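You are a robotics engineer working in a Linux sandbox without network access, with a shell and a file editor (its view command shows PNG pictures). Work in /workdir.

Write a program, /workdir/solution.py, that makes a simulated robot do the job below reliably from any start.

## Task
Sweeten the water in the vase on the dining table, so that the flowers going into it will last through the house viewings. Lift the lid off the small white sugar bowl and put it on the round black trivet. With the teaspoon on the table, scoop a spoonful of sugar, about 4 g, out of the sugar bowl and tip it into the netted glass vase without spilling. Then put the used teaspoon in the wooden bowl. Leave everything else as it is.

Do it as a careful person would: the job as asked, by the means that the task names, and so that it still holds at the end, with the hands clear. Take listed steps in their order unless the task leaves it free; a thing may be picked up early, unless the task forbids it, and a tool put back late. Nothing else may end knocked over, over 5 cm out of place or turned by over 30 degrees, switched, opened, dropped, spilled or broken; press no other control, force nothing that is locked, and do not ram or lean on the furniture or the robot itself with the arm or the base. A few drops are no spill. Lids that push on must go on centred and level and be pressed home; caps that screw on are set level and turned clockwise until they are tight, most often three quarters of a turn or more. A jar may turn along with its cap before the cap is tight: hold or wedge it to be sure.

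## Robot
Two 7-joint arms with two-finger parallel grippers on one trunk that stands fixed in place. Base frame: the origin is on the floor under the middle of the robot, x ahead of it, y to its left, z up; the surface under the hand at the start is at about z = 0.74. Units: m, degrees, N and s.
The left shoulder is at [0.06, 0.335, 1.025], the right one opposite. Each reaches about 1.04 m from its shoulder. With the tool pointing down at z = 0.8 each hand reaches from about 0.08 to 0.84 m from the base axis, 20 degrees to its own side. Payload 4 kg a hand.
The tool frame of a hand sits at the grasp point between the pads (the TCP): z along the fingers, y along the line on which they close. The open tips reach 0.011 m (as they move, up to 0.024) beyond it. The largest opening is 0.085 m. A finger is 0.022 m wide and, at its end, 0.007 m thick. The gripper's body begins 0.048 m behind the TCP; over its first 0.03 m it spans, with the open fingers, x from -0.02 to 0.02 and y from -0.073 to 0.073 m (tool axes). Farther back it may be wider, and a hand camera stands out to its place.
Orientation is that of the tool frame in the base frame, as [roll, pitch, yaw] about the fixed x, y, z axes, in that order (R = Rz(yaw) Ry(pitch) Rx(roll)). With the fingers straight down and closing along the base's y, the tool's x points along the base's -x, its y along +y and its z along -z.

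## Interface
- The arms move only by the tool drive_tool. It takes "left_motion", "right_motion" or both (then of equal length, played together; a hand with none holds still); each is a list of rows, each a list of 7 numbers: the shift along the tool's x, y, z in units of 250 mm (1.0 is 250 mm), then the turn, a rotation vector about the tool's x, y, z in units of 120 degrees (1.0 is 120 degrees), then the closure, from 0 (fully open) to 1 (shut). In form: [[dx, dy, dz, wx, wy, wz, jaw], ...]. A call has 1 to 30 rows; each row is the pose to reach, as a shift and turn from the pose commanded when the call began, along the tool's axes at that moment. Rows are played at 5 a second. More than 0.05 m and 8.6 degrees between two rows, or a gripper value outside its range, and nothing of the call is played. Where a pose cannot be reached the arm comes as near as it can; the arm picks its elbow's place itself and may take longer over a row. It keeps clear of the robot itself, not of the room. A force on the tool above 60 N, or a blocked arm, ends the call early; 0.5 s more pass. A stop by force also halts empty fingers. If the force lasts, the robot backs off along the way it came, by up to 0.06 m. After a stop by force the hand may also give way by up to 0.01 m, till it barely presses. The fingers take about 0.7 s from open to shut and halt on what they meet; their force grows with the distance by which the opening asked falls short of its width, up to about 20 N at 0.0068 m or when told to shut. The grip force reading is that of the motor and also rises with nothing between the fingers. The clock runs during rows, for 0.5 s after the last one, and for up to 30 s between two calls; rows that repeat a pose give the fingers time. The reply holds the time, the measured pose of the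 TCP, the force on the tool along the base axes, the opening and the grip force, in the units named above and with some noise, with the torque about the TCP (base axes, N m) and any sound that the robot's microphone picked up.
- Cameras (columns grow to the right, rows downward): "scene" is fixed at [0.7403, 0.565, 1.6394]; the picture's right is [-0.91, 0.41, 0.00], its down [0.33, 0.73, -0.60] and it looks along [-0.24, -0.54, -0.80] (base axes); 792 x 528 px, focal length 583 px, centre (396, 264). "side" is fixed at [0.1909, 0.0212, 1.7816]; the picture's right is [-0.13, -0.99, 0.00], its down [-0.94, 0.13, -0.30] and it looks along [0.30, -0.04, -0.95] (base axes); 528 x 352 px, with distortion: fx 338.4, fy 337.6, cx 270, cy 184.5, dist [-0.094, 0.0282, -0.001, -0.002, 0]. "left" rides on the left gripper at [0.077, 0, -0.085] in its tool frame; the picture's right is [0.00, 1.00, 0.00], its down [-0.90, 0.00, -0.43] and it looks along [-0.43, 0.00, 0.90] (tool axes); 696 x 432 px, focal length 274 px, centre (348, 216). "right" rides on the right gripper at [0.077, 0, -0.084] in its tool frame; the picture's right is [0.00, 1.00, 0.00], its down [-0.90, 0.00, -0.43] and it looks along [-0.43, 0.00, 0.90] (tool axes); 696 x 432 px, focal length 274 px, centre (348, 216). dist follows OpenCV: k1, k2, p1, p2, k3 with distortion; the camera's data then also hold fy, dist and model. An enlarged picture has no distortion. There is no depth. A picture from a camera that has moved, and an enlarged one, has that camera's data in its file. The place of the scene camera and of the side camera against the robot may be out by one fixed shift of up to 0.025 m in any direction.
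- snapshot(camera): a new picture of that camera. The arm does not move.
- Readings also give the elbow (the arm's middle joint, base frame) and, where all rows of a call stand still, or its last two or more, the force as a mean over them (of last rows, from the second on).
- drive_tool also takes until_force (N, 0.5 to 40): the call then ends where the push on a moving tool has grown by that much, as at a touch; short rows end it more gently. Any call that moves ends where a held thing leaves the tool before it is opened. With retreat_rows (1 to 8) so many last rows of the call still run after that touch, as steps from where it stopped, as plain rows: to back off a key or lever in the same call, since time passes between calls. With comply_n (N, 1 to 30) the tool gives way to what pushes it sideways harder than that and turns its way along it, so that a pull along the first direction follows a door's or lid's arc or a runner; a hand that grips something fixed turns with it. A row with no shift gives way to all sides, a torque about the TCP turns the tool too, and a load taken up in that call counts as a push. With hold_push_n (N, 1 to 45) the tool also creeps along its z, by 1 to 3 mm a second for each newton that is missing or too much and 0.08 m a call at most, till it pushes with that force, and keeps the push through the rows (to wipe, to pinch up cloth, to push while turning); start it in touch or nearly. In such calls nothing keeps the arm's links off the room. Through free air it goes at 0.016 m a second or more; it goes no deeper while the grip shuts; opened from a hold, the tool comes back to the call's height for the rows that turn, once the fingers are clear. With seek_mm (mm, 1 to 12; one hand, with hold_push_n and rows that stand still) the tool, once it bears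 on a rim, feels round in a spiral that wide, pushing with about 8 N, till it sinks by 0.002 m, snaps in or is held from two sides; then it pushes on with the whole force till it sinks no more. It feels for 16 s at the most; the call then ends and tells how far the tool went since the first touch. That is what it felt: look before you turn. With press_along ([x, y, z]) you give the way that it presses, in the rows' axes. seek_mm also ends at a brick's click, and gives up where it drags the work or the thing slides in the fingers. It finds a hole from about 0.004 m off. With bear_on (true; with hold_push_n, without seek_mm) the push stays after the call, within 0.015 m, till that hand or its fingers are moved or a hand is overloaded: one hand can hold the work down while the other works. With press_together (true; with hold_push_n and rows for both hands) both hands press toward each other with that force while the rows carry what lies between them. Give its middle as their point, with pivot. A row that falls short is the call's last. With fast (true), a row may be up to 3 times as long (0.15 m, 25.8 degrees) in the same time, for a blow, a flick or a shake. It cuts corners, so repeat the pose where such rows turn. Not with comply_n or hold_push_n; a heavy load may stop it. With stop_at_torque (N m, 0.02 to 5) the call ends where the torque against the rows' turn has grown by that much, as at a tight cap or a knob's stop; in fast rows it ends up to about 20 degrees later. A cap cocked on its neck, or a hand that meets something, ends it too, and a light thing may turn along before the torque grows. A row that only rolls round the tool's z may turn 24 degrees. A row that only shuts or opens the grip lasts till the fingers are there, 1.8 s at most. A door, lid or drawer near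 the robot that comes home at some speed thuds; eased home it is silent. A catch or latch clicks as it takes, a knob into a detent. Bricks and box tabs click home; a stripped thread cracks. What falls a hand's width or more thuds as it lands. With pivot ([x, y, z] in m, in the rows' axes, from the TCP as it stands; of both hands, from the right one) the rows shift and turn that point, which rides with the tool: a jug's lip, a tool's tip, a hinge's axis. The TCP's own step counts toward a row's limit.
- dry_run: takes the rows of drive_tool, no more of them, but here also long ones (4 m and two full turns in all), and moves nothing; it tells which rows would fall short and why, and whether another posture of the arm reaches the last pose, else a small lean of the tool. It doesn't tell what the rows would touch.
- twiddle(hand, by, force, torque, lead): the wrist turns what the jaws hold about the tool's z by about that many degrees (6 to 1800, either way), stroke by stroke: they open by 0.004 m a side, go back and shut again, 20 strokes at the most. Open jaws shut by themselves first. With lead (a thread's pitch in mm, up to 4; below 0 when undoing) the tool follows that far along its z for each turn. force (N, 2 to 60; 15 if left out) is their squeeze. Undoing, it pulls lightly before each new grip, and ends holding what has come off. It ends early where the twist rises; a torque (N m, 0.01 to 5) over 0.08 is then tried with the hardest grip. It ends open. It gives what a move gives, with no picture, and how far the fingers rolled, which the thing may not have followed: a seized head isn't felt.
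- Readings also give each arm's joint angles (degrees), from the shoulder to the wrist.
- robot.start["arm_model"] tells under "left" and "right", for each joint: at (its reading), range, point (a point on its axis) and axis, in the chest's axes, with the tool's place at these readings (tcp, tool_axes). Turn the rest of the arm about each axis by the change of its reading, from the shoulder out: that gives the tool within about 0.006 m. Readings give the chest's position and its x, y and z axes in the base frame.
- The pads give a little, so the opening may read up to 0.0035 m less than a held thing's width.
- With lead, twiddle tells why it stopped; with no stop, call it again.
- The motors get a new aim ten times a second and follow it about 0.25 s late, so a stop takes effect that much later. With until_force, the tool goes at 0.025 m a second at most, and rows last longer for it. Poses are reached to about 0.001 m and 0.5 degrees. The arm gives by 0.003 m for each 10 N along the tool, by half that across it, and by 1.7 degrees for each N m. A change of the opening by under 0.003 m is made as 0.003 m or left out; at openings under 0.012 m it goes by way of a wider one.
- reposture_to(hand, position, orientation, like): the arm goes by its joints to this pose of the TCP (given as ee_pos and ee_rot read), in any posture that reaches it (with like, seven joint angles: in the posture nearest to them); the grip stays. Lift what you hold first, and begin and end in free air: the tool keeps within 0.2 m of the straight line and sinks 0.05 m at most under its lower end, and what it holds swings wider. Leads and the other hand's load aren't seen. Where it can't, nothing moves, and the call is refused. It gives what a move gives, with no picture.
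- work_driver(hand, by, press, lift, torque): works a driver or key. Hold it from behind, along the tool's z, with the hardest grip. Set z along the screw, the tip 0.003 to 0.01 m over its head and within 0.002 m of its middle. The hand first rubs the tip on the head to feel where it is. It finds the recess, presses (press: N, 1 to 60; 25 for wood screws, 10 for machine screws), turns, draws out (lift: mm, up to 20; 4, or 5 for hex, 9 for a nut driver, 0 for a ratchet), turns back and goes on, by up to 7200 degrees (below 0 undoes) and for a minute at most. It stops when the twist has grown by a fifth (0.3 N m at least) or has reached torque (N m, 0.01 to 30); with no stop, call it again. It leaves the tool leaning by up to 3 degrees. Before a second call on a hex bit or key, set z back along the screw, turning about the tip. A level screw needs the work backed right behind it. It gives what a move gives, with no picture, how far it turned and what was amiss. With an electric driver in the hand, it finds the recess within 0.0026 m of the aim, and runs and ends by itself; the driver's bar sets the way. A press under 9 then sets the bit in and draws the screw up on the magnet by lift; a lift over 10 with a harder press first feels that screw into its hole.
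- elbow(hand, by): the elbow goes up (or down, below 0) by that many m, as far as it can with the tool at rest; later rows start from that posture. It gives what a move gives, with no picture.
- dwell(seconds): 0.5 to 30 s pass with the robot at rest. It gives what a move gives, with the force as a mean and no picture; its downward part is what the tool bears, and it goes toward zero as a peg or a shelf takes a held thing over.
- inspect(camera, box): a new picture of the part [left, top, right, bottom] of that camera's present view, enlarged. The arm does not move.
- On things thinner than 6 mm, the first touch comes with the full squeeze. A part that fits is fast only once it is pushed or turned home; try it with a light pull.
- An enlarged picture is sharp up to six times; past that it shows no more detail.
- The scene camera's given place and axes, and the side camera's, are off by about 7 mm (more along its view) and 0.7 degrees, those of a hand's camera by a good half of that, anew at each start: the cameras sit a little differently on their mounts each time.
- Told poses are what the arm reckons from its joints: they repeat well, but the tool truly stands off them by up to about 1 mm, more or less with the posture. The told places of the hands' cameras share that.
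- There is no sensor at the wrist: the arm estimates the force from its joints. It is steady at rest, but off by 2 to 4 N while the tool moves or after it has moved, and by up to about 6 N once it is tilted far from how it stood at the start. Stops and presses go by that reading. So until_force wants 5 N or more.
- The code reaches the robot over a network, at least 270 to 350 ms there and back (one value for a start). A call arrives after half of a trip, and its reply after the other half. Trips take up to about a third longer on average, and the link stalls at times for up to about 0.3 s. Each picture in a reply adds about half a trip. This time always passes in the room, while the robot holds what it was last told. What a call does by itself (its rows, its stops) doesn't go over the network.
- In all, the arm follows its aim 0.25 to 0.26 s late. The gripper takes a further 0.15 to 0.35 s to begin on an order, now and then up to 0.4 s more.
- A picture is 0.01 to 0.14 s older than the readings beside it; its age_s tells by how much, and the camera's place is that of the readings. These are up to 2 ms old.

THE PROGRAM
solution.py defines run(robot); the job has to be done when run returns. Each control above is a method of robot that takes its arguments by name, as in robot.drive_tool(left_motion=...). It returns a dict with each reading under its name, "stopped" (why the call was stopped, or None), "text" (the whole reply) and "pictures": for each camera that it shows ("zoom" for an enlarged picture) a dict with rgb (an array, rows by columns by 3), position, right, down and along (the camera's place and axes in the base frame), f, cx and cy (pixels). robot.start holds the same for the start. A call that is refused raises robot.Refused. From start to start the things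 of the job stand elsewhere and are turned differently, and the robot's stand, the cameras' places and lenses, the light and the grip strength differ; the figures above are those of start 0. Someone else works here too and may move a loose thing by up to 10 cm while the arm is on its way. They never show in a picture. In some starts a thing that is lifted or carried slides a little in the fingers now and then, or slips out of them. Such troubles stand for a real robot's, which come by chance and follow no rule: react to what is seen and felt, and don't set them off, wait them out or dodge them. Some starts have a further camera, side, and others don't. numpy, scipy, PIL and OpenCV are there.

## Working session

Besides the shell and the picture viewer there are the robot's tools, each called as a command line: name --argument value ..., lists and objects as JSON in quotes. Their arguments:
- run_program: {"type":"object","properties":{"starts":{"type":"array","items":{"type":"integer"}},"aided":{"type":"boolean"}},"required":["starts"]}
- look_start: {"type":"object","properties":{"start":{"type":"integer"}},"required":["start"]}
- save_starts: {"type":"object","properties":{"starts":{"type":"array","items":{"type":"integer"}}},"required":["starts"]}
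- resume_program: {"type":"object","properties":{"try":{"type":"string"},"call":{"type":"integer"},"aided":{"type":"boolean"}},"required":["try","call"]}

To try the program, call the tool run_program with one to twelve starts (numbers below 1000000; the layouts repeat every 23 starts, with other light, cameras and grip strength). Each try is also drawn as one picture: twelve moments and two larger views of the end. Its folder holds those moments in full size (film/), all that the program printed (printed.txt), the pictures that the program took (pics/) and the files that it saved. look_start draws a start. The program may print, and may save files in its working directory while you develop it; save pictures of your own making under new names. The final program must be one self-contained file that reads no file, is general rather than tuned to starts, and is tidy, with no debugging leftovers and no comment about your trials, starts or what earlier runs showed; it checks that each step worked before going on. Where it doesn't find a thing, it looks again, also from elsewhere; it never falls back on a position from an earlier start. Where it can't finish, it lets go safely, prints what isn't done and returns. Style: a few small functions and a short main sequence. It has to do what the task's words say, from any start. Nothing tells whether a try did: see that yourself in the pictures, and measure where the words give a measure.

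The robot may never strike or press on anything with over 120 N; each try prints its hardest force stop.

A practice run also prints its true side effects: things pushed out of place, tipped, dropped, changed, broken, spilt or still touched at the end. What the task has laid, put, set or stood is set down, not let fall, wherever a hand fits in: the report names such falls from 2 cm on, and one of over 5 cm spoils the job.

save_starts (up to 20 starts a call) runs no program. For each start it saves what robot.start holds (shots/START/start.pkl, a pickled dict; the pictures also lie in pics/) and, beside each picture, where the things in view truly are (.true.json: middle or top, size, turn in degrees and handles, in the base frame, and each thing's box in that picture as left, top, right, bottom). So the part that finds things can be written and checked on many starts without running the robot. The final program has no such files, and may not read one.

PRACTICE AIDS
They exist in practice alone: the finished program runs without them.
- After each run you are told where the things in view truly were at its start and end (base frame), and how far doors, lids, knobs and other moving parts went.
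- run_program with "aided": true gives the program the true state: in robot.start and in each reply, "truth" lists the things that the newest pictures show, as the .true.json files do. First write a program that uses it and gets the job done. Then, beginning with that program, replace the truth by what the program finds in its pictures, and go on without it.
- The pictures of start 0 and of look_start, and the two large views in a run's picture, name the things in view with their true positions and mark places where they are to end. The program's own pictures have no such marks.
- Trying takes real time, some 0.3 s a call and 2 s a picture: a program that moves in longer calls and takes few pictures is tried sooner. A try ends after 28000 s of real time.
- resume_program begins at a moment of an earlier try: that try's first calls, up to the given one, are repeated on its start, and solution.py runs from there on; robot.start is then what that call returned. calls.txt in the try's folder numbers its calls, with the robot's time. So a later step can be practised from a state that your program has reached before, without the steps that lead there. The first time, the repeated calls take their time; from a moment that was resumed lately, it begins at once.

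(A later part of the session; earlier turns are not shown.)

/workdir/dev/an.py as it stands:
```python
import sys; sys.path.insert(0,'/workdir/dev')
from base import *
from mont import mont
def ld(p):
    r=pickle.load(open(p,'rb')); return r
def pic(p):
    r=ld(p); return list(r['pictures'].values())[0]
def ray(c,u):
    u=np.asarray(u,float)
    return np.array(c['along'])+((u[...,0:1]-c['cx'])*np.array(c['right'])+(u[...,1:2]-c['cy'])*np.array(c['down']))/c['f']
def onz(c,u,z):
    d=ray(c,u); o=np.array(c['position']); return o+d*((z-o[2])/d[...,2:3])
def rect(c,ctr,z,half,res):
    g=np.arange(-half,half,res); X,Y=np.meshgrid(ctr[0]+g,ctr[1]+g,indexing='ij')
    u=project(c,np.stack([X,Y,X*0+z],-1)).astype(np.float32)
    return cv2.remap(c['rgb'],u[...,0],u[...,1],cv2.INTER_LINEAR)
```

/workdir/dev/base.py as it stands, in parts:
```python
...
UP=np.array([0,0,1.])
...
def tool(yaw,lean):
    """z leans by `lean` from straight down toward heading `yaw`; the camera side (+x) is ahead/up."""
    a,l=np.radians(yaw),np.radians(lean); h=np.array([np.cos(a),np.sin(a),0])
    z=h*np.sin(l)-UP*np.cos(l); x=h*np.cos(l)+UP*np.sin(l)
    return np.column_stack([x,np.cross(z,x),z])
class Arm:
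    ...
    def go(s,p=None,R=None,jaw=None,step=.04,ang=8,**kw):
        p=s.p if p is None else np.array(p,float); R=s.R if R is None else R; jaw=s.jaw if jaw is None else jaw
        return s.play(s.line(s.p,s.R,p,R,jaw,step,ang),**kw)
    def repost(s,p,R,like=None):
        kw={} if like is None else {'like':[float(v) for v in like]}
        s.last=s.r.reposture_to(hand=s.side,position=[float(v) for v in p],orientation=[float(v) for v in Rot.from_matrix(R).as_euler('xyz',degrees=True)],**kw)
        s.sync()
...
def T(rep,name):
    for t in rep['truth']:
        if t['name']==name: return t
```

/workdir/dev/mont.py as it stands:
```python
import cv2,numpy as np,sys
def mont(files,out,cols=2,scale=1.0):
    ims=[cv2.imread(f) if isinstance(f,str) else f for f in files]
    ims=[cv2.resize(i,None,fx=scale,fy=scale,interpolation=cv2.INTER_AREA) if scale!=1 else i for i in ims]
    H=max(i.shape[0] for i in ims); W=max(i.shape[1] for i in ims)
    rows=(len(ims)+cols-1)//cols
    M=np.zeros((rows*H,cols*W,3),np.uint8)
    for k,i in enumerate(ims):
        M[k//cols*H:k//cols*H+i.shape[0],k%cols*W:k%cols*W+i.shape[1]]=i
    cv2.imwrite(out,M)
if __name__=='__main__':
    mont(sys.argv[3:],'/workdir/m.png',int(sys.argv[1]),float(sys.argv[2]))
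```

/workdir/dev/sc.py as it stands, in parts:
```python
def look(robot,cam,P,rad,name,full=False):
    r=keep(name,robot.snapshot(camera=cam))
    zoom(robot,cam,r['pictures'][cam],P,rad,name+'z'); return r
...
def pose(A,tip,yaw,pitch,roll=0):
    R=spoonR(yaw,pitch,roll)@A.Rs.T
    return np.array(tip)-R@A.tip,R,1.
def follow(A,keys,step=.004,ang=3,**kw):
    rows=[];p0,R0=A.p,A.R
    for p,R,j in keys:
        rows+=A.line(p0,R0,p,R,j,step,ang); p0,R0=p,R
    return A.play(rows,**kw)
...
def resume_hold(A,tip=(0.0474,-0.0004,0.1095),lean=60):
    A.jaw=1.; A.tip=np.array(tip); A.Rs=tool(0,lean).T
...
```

resume_program --try "runs/014_start21" --call 20 --aided true

```text
start 21: the program ran to its end; ended at 97 s after 20 calls; force stops 0; side effects: tea spoon is still touched; picture: runs/017_start21/film.png
truly, at the start (base frame, m): sugar bowl lid middle [0.68, 0.0, 0.816], turned -90.0 degrees; trivet middle [0.67, 0.27, 0.749], turned -90.0 degrees; teaspoon middle [0.706, -0.281, 0.747], turned 86.0 degrees; sugar bowl middle [0.68, 0.0, 0.772], turned -90.0 degrees; netted glass vase middle [0.896, -0.058, 0.839], turned 2.0 degrees; wooden bowl middle [0.43, -0.053, 0.798], turned -140.0 degrees; checked place mat middle [0.411, 0.084, 0.741], its own corners [[0.262, 0.311, 0.742], [0.264, -0.131, 0.742], [0.556, -0.138, 0.742], [0.555, 0.304, 0.742]], 100% lying open; salt shaker middle [0.5, 0.45, 0.784], turned -90.0 degrees
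truly, at the end (base frame, m): sugar bowl lid middle [0.67, 0.271, 0.776], turned -90.0 degrees; trivet middle [0.67, 0.27, 0.749], turned -90.0 degrees; teaspoon middle [0.659, -0.035, 0.864], turned 60.0 degrees; sugar bowl middle [0.68, 0.0, 0.772], turned -90.0 degrees; netted glass vase middle [0.896, -0.058, 0.839], turned 2.0 degrees; wooden bowl middle [0.43, -0.053, 0.798], turned -140.0 degrees; checked place mat middle [0.411, 0.084, 0.741], its own corners [[0.262, 0.311, 0.742], [0.264, -0.131, 0.742], [0.556, -0.138, 0.742], [0.555, 0.304, 0.742]], 100% lying open; salt shaker middle [0.5, 0.45, 0.784], turned -90.0 degrees
A dsp [-0.4  0.1  0.1] 0 bowl [0.68, 0.0, 0.772]
B dsp [-0.1  0.4  0.1] 1 bowl [0.68, 0.0, 0.772]
```

```bash
cd /workdir; cat > dev/zs.py <<'E'
import sys,glob; sys.path.insert(0,'/workdir/dev')
from an import *
d=sys.argv[1]; names=sys.argv[4:]
mont([pic(f'{d}/{n}.pkl')['rgb'][...,::-1] for n in names],'/workdir/m.png',int(sys.argv[2]),float(sys.argv[3]))
E
python3 dev/zs.py runs/017_start21 2 1 Atz Asz Btz Bsz
```

```text
(no output)
```

View /workdir/m.png

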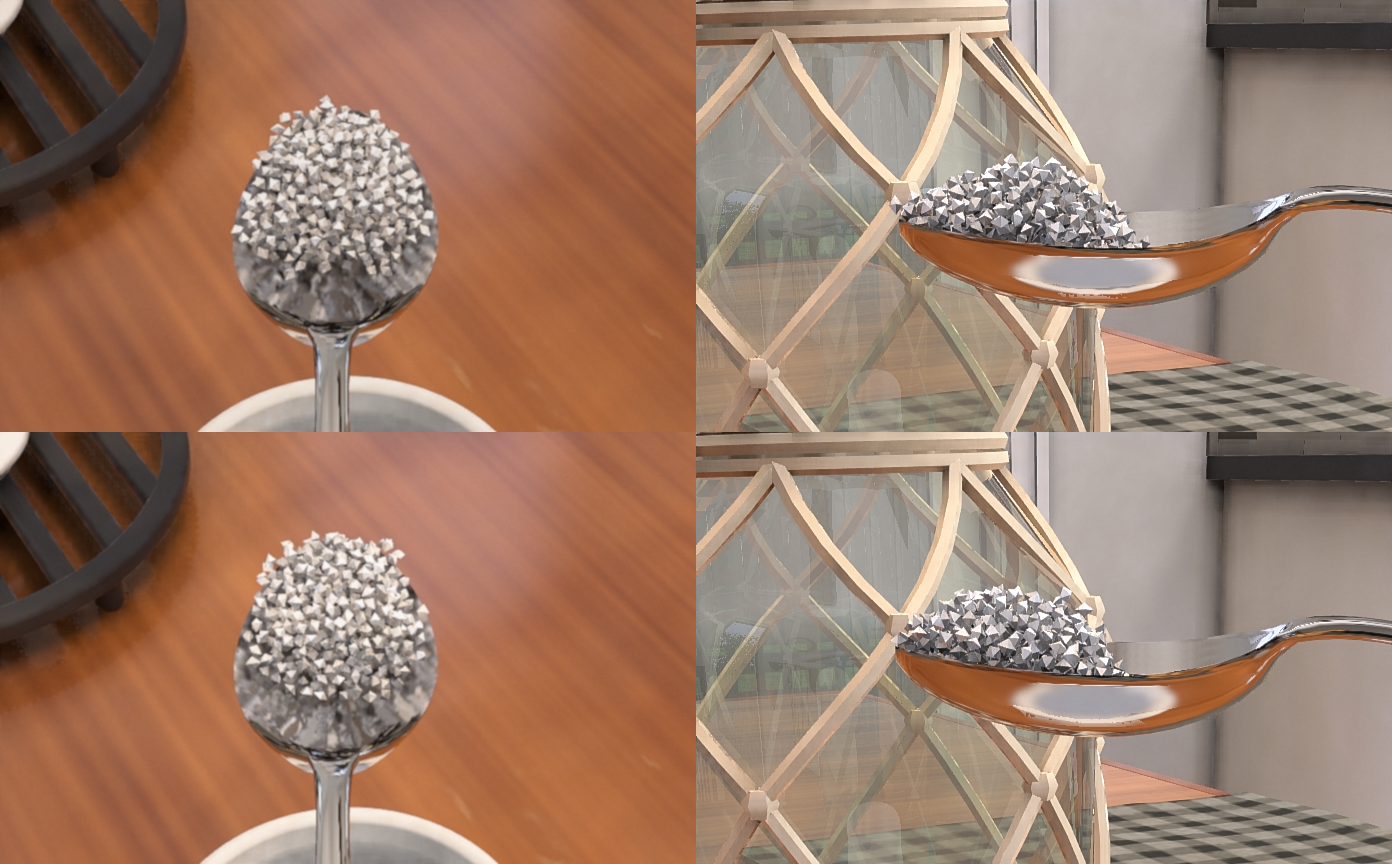

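```bash
cd /workdir; cat > dev/p14.py <<'E'
def run(robot):
    L=Arm(robot,'left'); A=Arm(robot,'right'); L.rep=A.rep=lambda *a:None
    def weigh(tag,n=4):
        F=[]
        for i in range(n):
            r=robot.dwell(seconds=4); F.append(r['left_ft_force']+r['left_torque'])
        print(tag,F)
    w=np.array([.43,-.053,0]); R=tool(0,0)
    L.go([.43,.03,1.0],R,jaw=.55); L.go([.43,.028,.845],step=.02); L.go(jaw=1); L.go([.43,.028,.90],step=.01)
    print(L.last['left_opening'])
    R=tool(0,0); A.repost([.68,-.037,.95],R); A.go(jaw=.7); A.go([.68,-.037,.812],step=.02); A.go(jaw=1); A.go([.68,-.037,1.0],step=.01); print(A.last['right_opening'])
    A.go([.62,-.3,1.0],step=.02)
    L.go([.62,.02,.88],step=.02)
    c=np.array(T(robot.snapshot(camera='scene'),'wooden bowl')['centre']); print(c)
    weigh('before')
    A.go([.62,-.28,1.02],tool(70,0),step=.02); A.go([c[0]+.03,c[1]-.04,.99],tool(70,60),step=.02)
    weigh('before2'); robot.snapshot(camera='scene')
    A.go([c[0]+.04,c[1]-.02,.965],tool(70,85),step=.01,ang=4); A.go([c[0]+.04,c[1]-.02,.955],tool(70,125),step=.01,ang=4)
    weigh('after'); look(robot,'scene',c,.15,'a'); weigh('after2')
E
cat dev/base.py dev/sc.py dev/p14.py > solution.py
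```

```text
(no output)
```

resume_program --try "runs/014_start21" --call 12 --aided true

```text
start 21: the program ran to its end; ended at 153 s after 35 calls; force stops 0; side effects: sugar bowl tipped; sugar bowl was pushed out of place; wooden bowl was pushed out of place; wooden bowl is still touched; sugar bowl is still touched; picture: runs/018_start21/film.png
truly, at the start (base frame, m): sugar bowl lid middle [0.68, 0.0, 0.816], turned -90.0 degrees; trivet middle [0.67, 0.27, 0.749], turned -90.0 degrees; teaspoon middle [0.706, -0.281, 0.747], turned 86.0 degrees; sugar bowl middle [0.68, 0.0, 0.772], turned -90.0 degrees; netted glass vase middle [0.896, -0.058, 0.839], turned 2.0 degrees; wooden bowl middle [0.43, -0.053, 0.798], turned -140.0 degrees; checked place mat middle [0.411, 0.084, 0.741], its own corners [[0.262, 0.311, 0.742], [0.264, -0.131, 0.742], [0.556, -0.138, 0.742], [0.555, 0.304, 0.742]], 100% lying open; salt shaker middle [0.5, 0.45, 0.784], turned -90.0 degrees
truly, at the end (base frame, m): sugar bowl lid middle [0.67, 0.271, 0.776], turned -90.0 degrees; trivet middle [0.67, 0.27, 0.749], turned -90.0 degrees; teaspoon middle [0.706, -0.281, 0.747], turned 86.0 degrees; sugar bowl middle [0.643, -0.053, 0.943], turned -10.0 degrees; netted glass vase middle [0.896, -0.058, 0.839], turned 2.0 degrees; wooden bowl middle [0.631, -0.032, 0.825], turned -139.0 degrees; checked place mat middle [0.411, 0.084, 0.741], its own corners [[0.262, 0.311, 0.742], [0.264, -0.131, 0.742], [0.556, -0.138, 0.742], [0.555, 0.304, 0.742]], 100% lying open; salt shaker middle [0.5, 0.45, 0.784], turned -90.0 degrees; checked place mat middle [1.026, -0.285, 0.741], its own corners [[0.799, -0.434, 0.742], [1.241, -0.432, 0.742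], [1.248, -0.14, 0.742], [0.806, -0.141, 0.743]], 100% lying open
0.0072
0.0072
[ 0.622 -0.049  0.816]
before [[-0.1, -2.2, -2.8, 0.55, -0.04, -0.08], [-0.1, -2.1, -2.8, 0.52, -0.06, -0.07], [-0.1, -2.2, -2.8, 0.53, -0.04, -0.07], [-0.1, -2.2, -2.8, 0.54, -0.06, -0.06]]
before2 [[-3.4, 13.7, -8.1, -0.49, -0.43, -0.3], [-3.3, 13.7, -8.2, -0.47, -0.4, -0.3], [-3.3, 13.7, -8.2, -0.48, -0.41, -0.32], [-3.4, 13.6, -8.2, -0.48, -0.43, -0.31]]
STOP stopped in row 11 (right hand): the arm was blocked (forearm on someth
after [[-1.1, 2.9, -1.3, 0.07, -0.2, 0.09], [-1.2, 3.0, -1.4, 0.07, -0.21, 0.08], [-1.1, 3.0, -1.4, 0.07, -0.23, 0.07], [-1.0, 3.0, -1.4, 0.06, -0.22, 0.07]]
after2 [[-1.1, 3.1, -1.4, 0.07, -0.23, 0.07], [-1.1, 3.1, -1.4, 0.04, -0.22, 0.08], [-1.0, 3.1, -1.4, 0.05, -0.22, 0.07], [-1.1, 3.1, -1.4, 0.04, -0.22, 0.06]]
```

View /workdir/runs/018_start21/film.png

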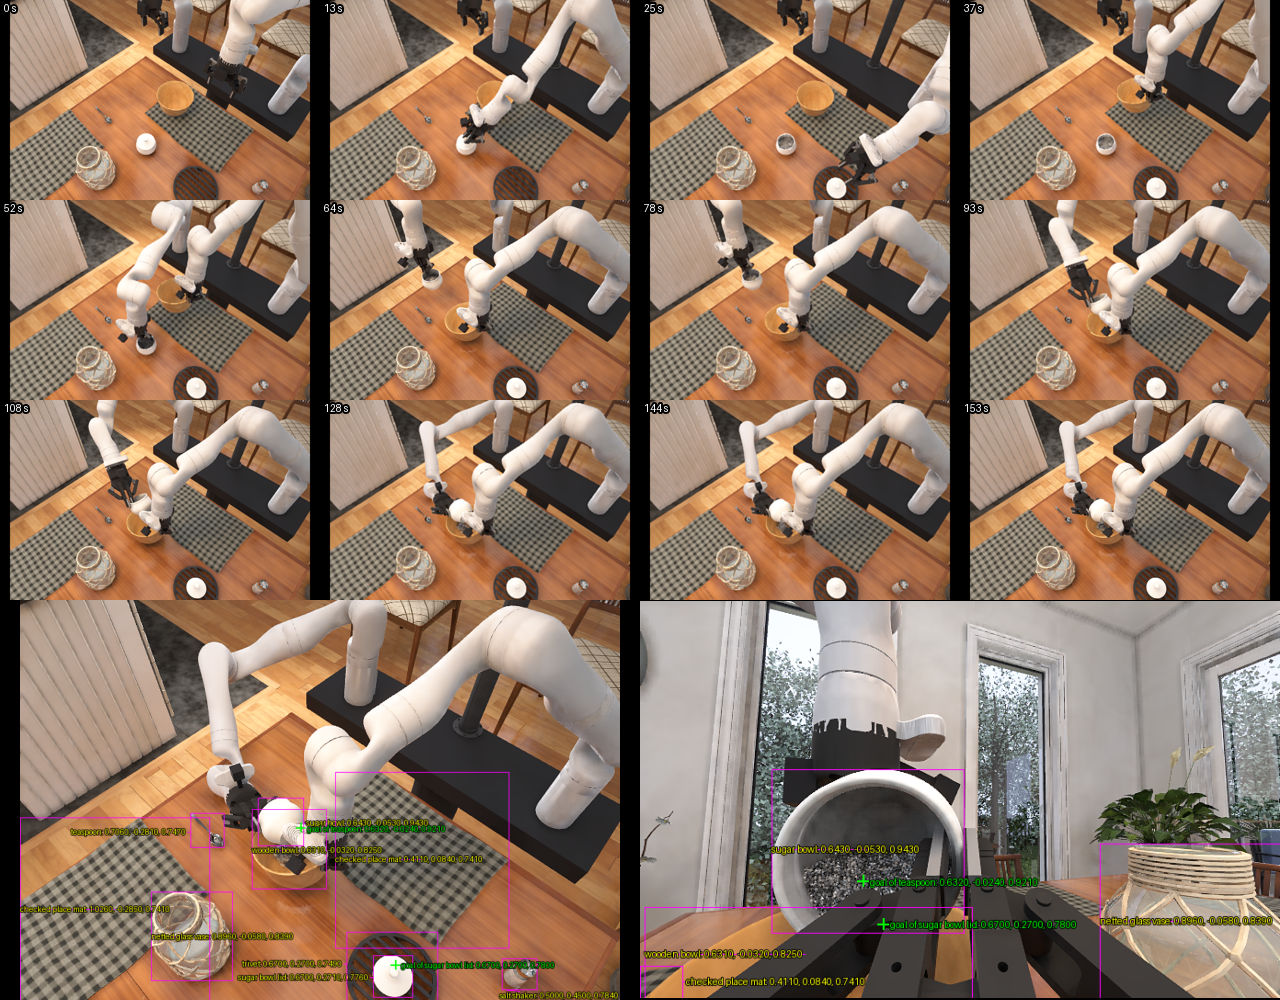

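```bash
cd /workdir; cat > dev/p14.py <<'E'
def run(robot):
    A=Arm(robot,'right'); A.rep=lambda *a:None
    R=tool(0,0); P=np.array([.62,-.25,1.0])
    def weigh(tag,n=3):
        for k in range(n):
            A.go(P+[0,0,.04],R,step=.02); A.go(P,step=.01); F=[]
            for i in range(3):
                r=robot.dwell(seconds=3); F.append(r['right_ft_force']+r['right_torque'])
            print(tag,np.mean(F,0))
    A.repost([.68,-.037,.95],R); A.go(jaw=.7); A.go([.68,-.037,.812],step=.02); A.go(jaw=1); A.go([.68,-.037,1.0],step=.01); print(A.last['right_opening'])
    weigh('full')
    A.go([.85,-.3,1.1],tool(0,70),step=.02); A.go([.9,-.3,1.1],tool(0,140),step=.02,ang=4); robot.dwell(seconds=1); robot.snapshot(camera='right')
    A.go([.85,-.3,1.1],tool(0,70),step=.02)
    weigh('empty'); robot.snapshot(camera='right')
E
cat dev/base.py dev/sc.py dev/p14.py > solution.py
```

```text
(no output)
```

resume_program --try "runs/014_start21" --call 12 --aided true

```text
start 21: the program ran to its end; ended at 153 s after 41 calls; force stops 0; side effects: spilled 67 ml or g; sugar bowl was pushed out of place; sugar bowl is still touched; something was spilt; picture: runs/019_start21/film.png
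truly, at the start (base frame, m): sugar bowl lid middle [0.68, 0.0, 0.816], turned -90.0 degrees; trivet middle [0.67, 0.27, 0.749], turned -90.0 degrees; teaspoon middle [0.706, -0.281, 0.747], turned 86.0 degrees; sugar bowl middle [0.68, 0.0, 0.772], turned -90.0 degrees; netted glass vase middle [0.896, -0.058, 0.839], turned 2.0 degrees; wooden bowl middle [0.43, -0.053, 0.798], turned -140.0 degrees; checked place mat middle [0.411, 0.084, 0.741], its own corners [[0.262, 0.311, 0.742], [0.264, -0.131, 0.742], [0.556, -0.138, 0.742], [0.555, 0.304, 0.742]], 100% lying open; salt shaker middle [0.5, 0.45, 0.784], turned -90.0 degrees
truly, at the end (base frame, m): sugar bowl lid middle [0.67, 0.271, 0.776], turned -90.0 degrees; trivet middle [0.67, 0.27, 0.749], turned -90.0 degrees; teaspoon middle [0.706, -0.281, 0.747], turned 86.0 degrees; sugar bowl middle [0.618, -0.212, 0.95], turned -90.0 degrees; netted glass vase middle [0.896, -0.058, 0.839], turned 2.0 degrees; wooden bowl middle [0.43, -0.053, 0.798], turned -140.0 degrees; salt shaker middle [0.5, 0.45, 0.784], turned -90.0 degrees
0.0072
full [ 0.7333 -1.     -0.7667  0.0667  0.1133  0.0933]
full [ 0.7333 -2.0667 -2.6333  0.2767  0.1367  0.0967]
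full [-1.     -0.6    -1.8333 -0.0133 -0.2567  0.14  ]
empty [ 0.1333 -1.2667 -2.0333  0.1867 -0.0667  0.04  ]
empty [ 1.2333 -1.0333 -1.5     0.1167  0.1433  0.02  ]
empty [ 0.5    -0.2    -2.2667 -0.03   -0.0633  0.14  ]
```

```bash
cd /workdir
cat > dev/p13.py <<'E'
def run(robot):
    L=Arm(robot,'left'); A=Arm(robot,'right'); resume_hold(A,(.0477,-.0005,.1089)); A.rep=lambda *a:None; L.rep=lambda *a:None
    b=np.array([.68,0,0]); yaw=60; h=np.array([np.cos(np.radians(yaw)),np.sin(np.radians(yaw)),0])
    K=lambda r,z,ph: pose(A,b+h*r+UP*z,yaw,ph)
    c=b+UP*.86
    V={'A':[(.010,.79,50),(.002,.765,60),(.003,.7495,61),(.012,.7495,54),(.022,.7505,47),(.030,.757,39),(.034,.765,32),(.035,.775,25),(.034,.785,18),(.031,.797,9),(.027,.81,0)]}
    for k,v in V.items():
        follow(A,[K(*q) for q in v])
        follow(A,[K(.023,.84,-5),K(.023,.85,-15),K(.023,.86,-5)],.01)
        look(robot,'right',c,.03,k+'t')
        follow(A,[K(-.12,.86,-5),K(-.12,.78,20),K(-.12,.76,65),K(-.12,.82,40)],.01,6)
E
cat dev/base.py dev/sc.py dev/p13.py > solution.py
```

```text
(no output)
```

resume_program --try "runs/014_start21" --call 20 --aided true

```text
start 21: the program ran to its end; ended at 66 s after 7 calls; force stops 0; side effects: spilled 4 ml or g; tea spoon is still touched; something was spilt; picture: runs/020_start21/film.png
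truly, at the start (base frame, m): sugar bowl lid middle [0.68, 0.0, 0.816], turned -90.0 degrees; trivet middle [0.67, 0.27, 0.749], turned -90.0 degrees; teaspoon middle [0.706, -0.281, 0.747], turned 86.0 degrees; sugar bowl middle [0.68, 0.0, 0.772], turned -90.0 degrees; netted glass vase middle [0.896, -0.058, 0.839], turned 2.0 degrees; wooden bowl middle [0.43, -0.053, 0.798], turned -140.0 degrees; checked place mat middle [0.411, 0.084, 0.741], its own corners [[0.262, 0.311, 0.742], [0.264, -0.131, 0.742], [0.556, -0.138, 0.742], [0.555, 0.304, 0.742]], 100% lying open; salt shaker middle [0.5, 0.45, 0.784], turned -90.0 degrees
truly, at the end (base frame, m): sugar bowl lid middle [0.67, 0.271, 0.776], turned -90.0 degrees; trivet middle [0.67, 0.27, 0.749], turned -90.0 degrees; teaspoon middle [0.593, -0.152, 0.863], turned 60.0 degrees; sugar bowl middle [0.68, 0.0, 0.772], turned -90.0 degrees; netted glass vase middle [0.896, -0.058, 0.839], turned 2.0 degrees; wooden bowl middle [0.43, -0.053, 0.798], turned -140.0 degrees; salt shaker middle [0.5, 0.45, 0.784], turned -90.0 degrees; checked place mat middle [0.411, 0.084, 0.741], its own corners [[0.262, 0.311, 0.742], [0.264, -0.131, 0.742], [0.556, -0.138, 0.742], [0.555, 0.304, 0.742]], 100% lying open
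```

```bash
cd /workdir; python3 dev/zs.py runs/020_start21 2 1 At Atz
```

```text
(no output)
```

View /workdir/m.png

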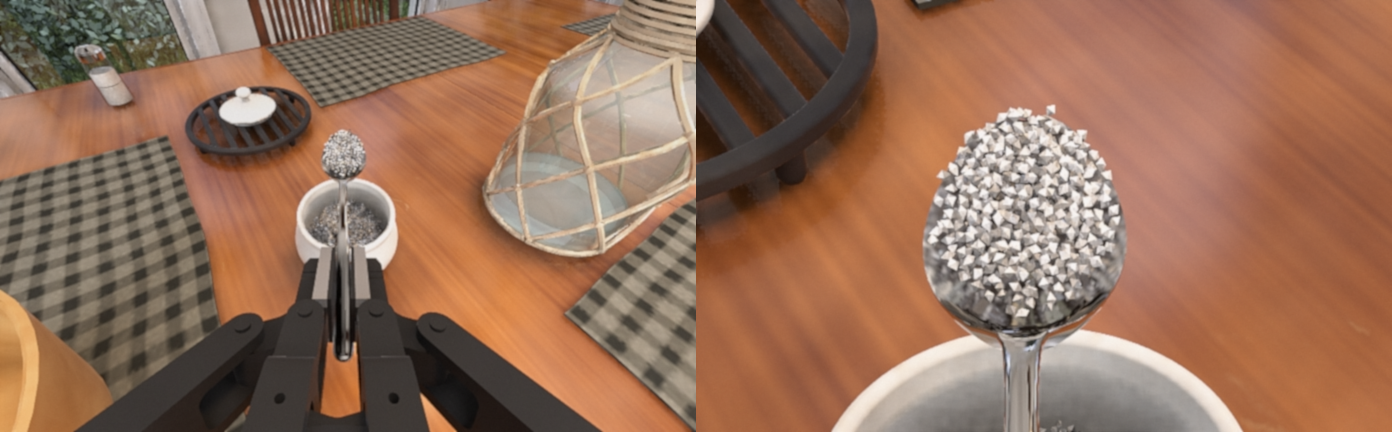

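```bash
cd /workdir; cat > /tmp/t.py <<'E'
import pickle,numpy as np
from scipy.spatial.transform import Rotation as R
np.set_printoptions(precision=3,suppress=True,linewidth=200)
S={'left':np.array([-1,1,1,1,1,1,1]),'right':np.array([1,1,-1,1,-1,1,-1])}
mx=0
for s in range(40):
    st=pickle.load(open(f'shots/{s}/start.pkl','rb')); o=f'{s:2d}'
    for side,sg in (('left',1),('right',-1)):
        q=np.array(st[side+'_joint angles'])*S[side]
        A=R.from_euler('ZY',q[:2],degrees=True); B=A*R.from_euler('ZY',q[2:4],degrees=True); C=B*R.from_euler('ZYZ',q[4:],degrees=True)
        p=np.array([.06,sg*.335,1.025])+A.apply([0,0,.4208])+B.apply([0,0,.3143])+C.apply([0,0,.3095])
        Rm=R.from_euler('xyz',st[side+'_ee_rot'],degrees=True)
        e=np.linalg.norm(p-st[side+'_ee_pos']); mx=max(mx,e)
        a=np.degrees(((C*R.from_euler('z',180,degrees=True)).inv()*Rm).magnitude())
        o+=f" | {np.round(st[side+'_ee_pos'],2)} q{np.round(q).astype(int)} el{np.round(st[side+'_elbow'],2)} {e:.3f} {a:.0f}"
    if s<24: print(o)
print(mx)
E
python3 /tmp/t.py
```

```text
 0 | [0.4  0.22 1.15] q[  3   8 -24  80   3  93 159] el[0.12 0.34 1.44] 0.008 0 | [ 0.42 -0.19  1.07] q[ -24   19   61   90  -17   82 -142] el[ 0.18 -0.39  1.42] 0.013 0
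 1 | [0.45 0.09 1.09] q[-15  22 -25  74   9  86 141] el[0.21 0.3  1.42] 0.006 0 | [ 0.39 -0.24  1.15] q[ -46   20   86   82  -20   97 -143] el[ 0.15 -0.44  1.42] 0.018 0
 2 | [0.43 0.17 1.09] q[  1  14 -31  84   7  84 149] el[0.16 0.34 1.43] 0.008 0 | [ 0.47 -0.27  1.09] q[ -38   34   82   80  -33   93 -140] el[ 0.23 -0.48  1.38] 0.017 0
 3 | [0.44 0.13 1.1 ] q[ -6  19 -31  78  10  86 144] el[0.19 0.32 1.43] 0.008 0 | [ 0.35 -0.15  1.16] q[  11    5   24   80   -2   95 -145] el[ 0.09 -0.33  1.44] 0.006 0
 4 | [ 0.46 -0.03  1.18] q[-38  36 -13  32   8 113 135] el[0.26 0.18 1.37] 0.006 0 | [ 0.43 -0.34  1.13] q[ 118  -32  -81   86  -32   98 -146] el[ 0.17 -0.52  1.39] 0.021 0
 5 | [0.45 0.1  1.12] q[-15  20 -23  69   8  92 143] el[0.2  0.3  1.42] 0.006 0 | [ 0.39 -0.25  1.11] q[ 126  -31  -75   93  -30   95 -129] el[ 0.19 -0.5   1.39] 0.020 0
 6 | [0.42 0.2  1.17] q[  1  11 -27  74   5  96 154] el[0.14 0.34 1.44] 0.008 0 | [ 0.43 -0.17  1.08] q[ -12   18   48   85  -13   83 -144] el[ 0.18 -0.36  1.43] 0.011 0
 7 | [0.45 0.11 1.09] q[-14  20 -24  75   8  86 143] el[0.2  0.3  1.42] 0.006 0 | [ 0.39 -0.25  1.12] q[ -50   22   91   89  -22   91 -140] el[ 0.15 -0.46  1.42] 0.019 0
 8 | [0.44 0.14 1.13] q[ -3  18 -35  73  10  92 144] el[0.19 0.33 1.43] 0.008 0 | [ 0.35 -0.13  1.17] q[  34    6    0   77    0   97 -146] el[ 0.1  -0.31  1.44] 0.007 0
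 9 | [0.44 0.13 1.12] q[ -8  18 -28  74   9  90 145] el[0.19 0.32 1.43] 0.007 0 | [ 0.48 -0.26  1.08] q[ -34   39   87   80  -40   96 -133] el[ 0.27 -0.49  1.35] 0.017 0
10 | [0.44 0.12 1.13] q[ -9  19 -29  71   9  92 144] el[0.19 0.32 1.42] 0.007 0 | [ 0.38 -0.26  1.13] q[ 122  -29  -72   91  -28   98 -132] el[ 0.17 -0.5   1.39] 0.019 0
11 | [0.37 0.05 1.14] q[-34  15 -10  72   2  94 136] el[0.15 0.28 1.43] 0.005 0 | [ 0.43 -0.45  1.12] q[ 27  16 -62  82  14  91 147] el[ 0.17 -0.28  1.43] 0.014 0
12 | [0.43 0.17 1.1 ] q[ 18  22 -61  82  19  87 138] el[0.2  0.38 1.42] 0.013 0 | [ 0.4  -0.23  1.17] q[ -27   11   55   76   -9   98 -154] el[ 0.12 -0.37  1.44] 0.013 0
13 | [ 0.54 -0.01  1.1 ] q[-36  42   3  33  -2 104 146] el[0.29 0.17 1.34] 0.006 0 | [ 0.44 -0.45  1.12] q[ 26  16 -60  81  14  91 148] el[ 0.17 -0.28  1.43] 0.013 0
14 | [0.43 0.17 1.11] q[ -4  14 -25  80   6  87 151] el[0.16 0.33 1.44] 0.007 0 | [ 0.42 -0.19  1.16] q[ -12   14   45   74  -10   95 -148] el[ 0.16 -0.36  1.43] 0.010 0
15 | [0.44 0.15 1.13] q[ -2  17 -34  74  10  92 145] el[0.18 0.33 1.43] 0.008 0 | [ 0.41 -0.21  1.13] q[ -30   16   66   81  -15   92 -146] el[ 0.15 -0.39  1.43] 0.014 0
16 | [0.42 0.18 1.09] q[  2  14 -32  84   7  84 150] el[0.16 0.34 1.43] 0.009 0 | [ 0.42 -0.18  1.15] q[  -5   14   36   74   -8   94 -150] el[ 0.16 -0.34  1.44] 0.010 0
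17 | [0.43 0.17 1.13] q[  7  16 -43  76  11  91 146] el[0.17 0.35 1.43] 0.010 0 | [ 0.41 -0.2   1.09] q[ -31   20   70   88  -19   85 -141] el[ 0.17 -0.41  1.42] 0.015 0
18 | [0.42 0.19 1.09] q[ 24  20 -63  86  17  85 141] el[0.18 0.39 1.42] 0.014 0 | [ 0.35 -0.14  1.16] q[  34    5    0   80    0   95 -147] el[ 0.09 -0.31  1.44] 0.006 0
19 | [0.43 0.16 1.09] q[ 14  22 -58  81  18  87 137] el[0.21 0.38 1.42] 0.013 0 | [ 0.46 -0.29  1.07] q[ -40   27   72   85  -26   86 -148] el[ 0.2  -0.46  1.4 ] 0.016 0
20 | [0.4  0.49 1.15] q[  -2    8   32   80   -4   94 -150] el[0.12 0.33 1.44] 0.008 0 | [0.45 0.07 1.08] q[  47   36   -4   49    2   95 -136] el[ 0.23 -0.15  1.36] 0.007 0
21 | [0.44 0.14 1.08] q[ -5  17 -29  82   8  83 146] el[0.18 0.33 1.43] 0.007 0 | [ 0.4  -0.22  1.12] q[ -39   24   84   84  -24   93 -136] el[ 0.18 -0.44  1.41] 0.017 0
22 | [0.44 0.14 1.07] q[ -1  19 -37  82  12  82 142] el[0.2  0.33 1.42] 0.009 0 | [ 0.34 -0.15  1.17] q[  13    4   21   81   -1   96 -147] el[ 0.09 -0.33  1.45] 0.007 0
23 | [0.35 0.13 1.16] q[-29   6  -6  78   1  96 145] el[0.1  0.31 1.44] 0.006 0 | [ 0.44 -0.14  1.07] q[   0   20   38   82  -12   82 -142] el[ 0.2  -0.34  1.42] 0.009 0
0.021582249130103544
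```

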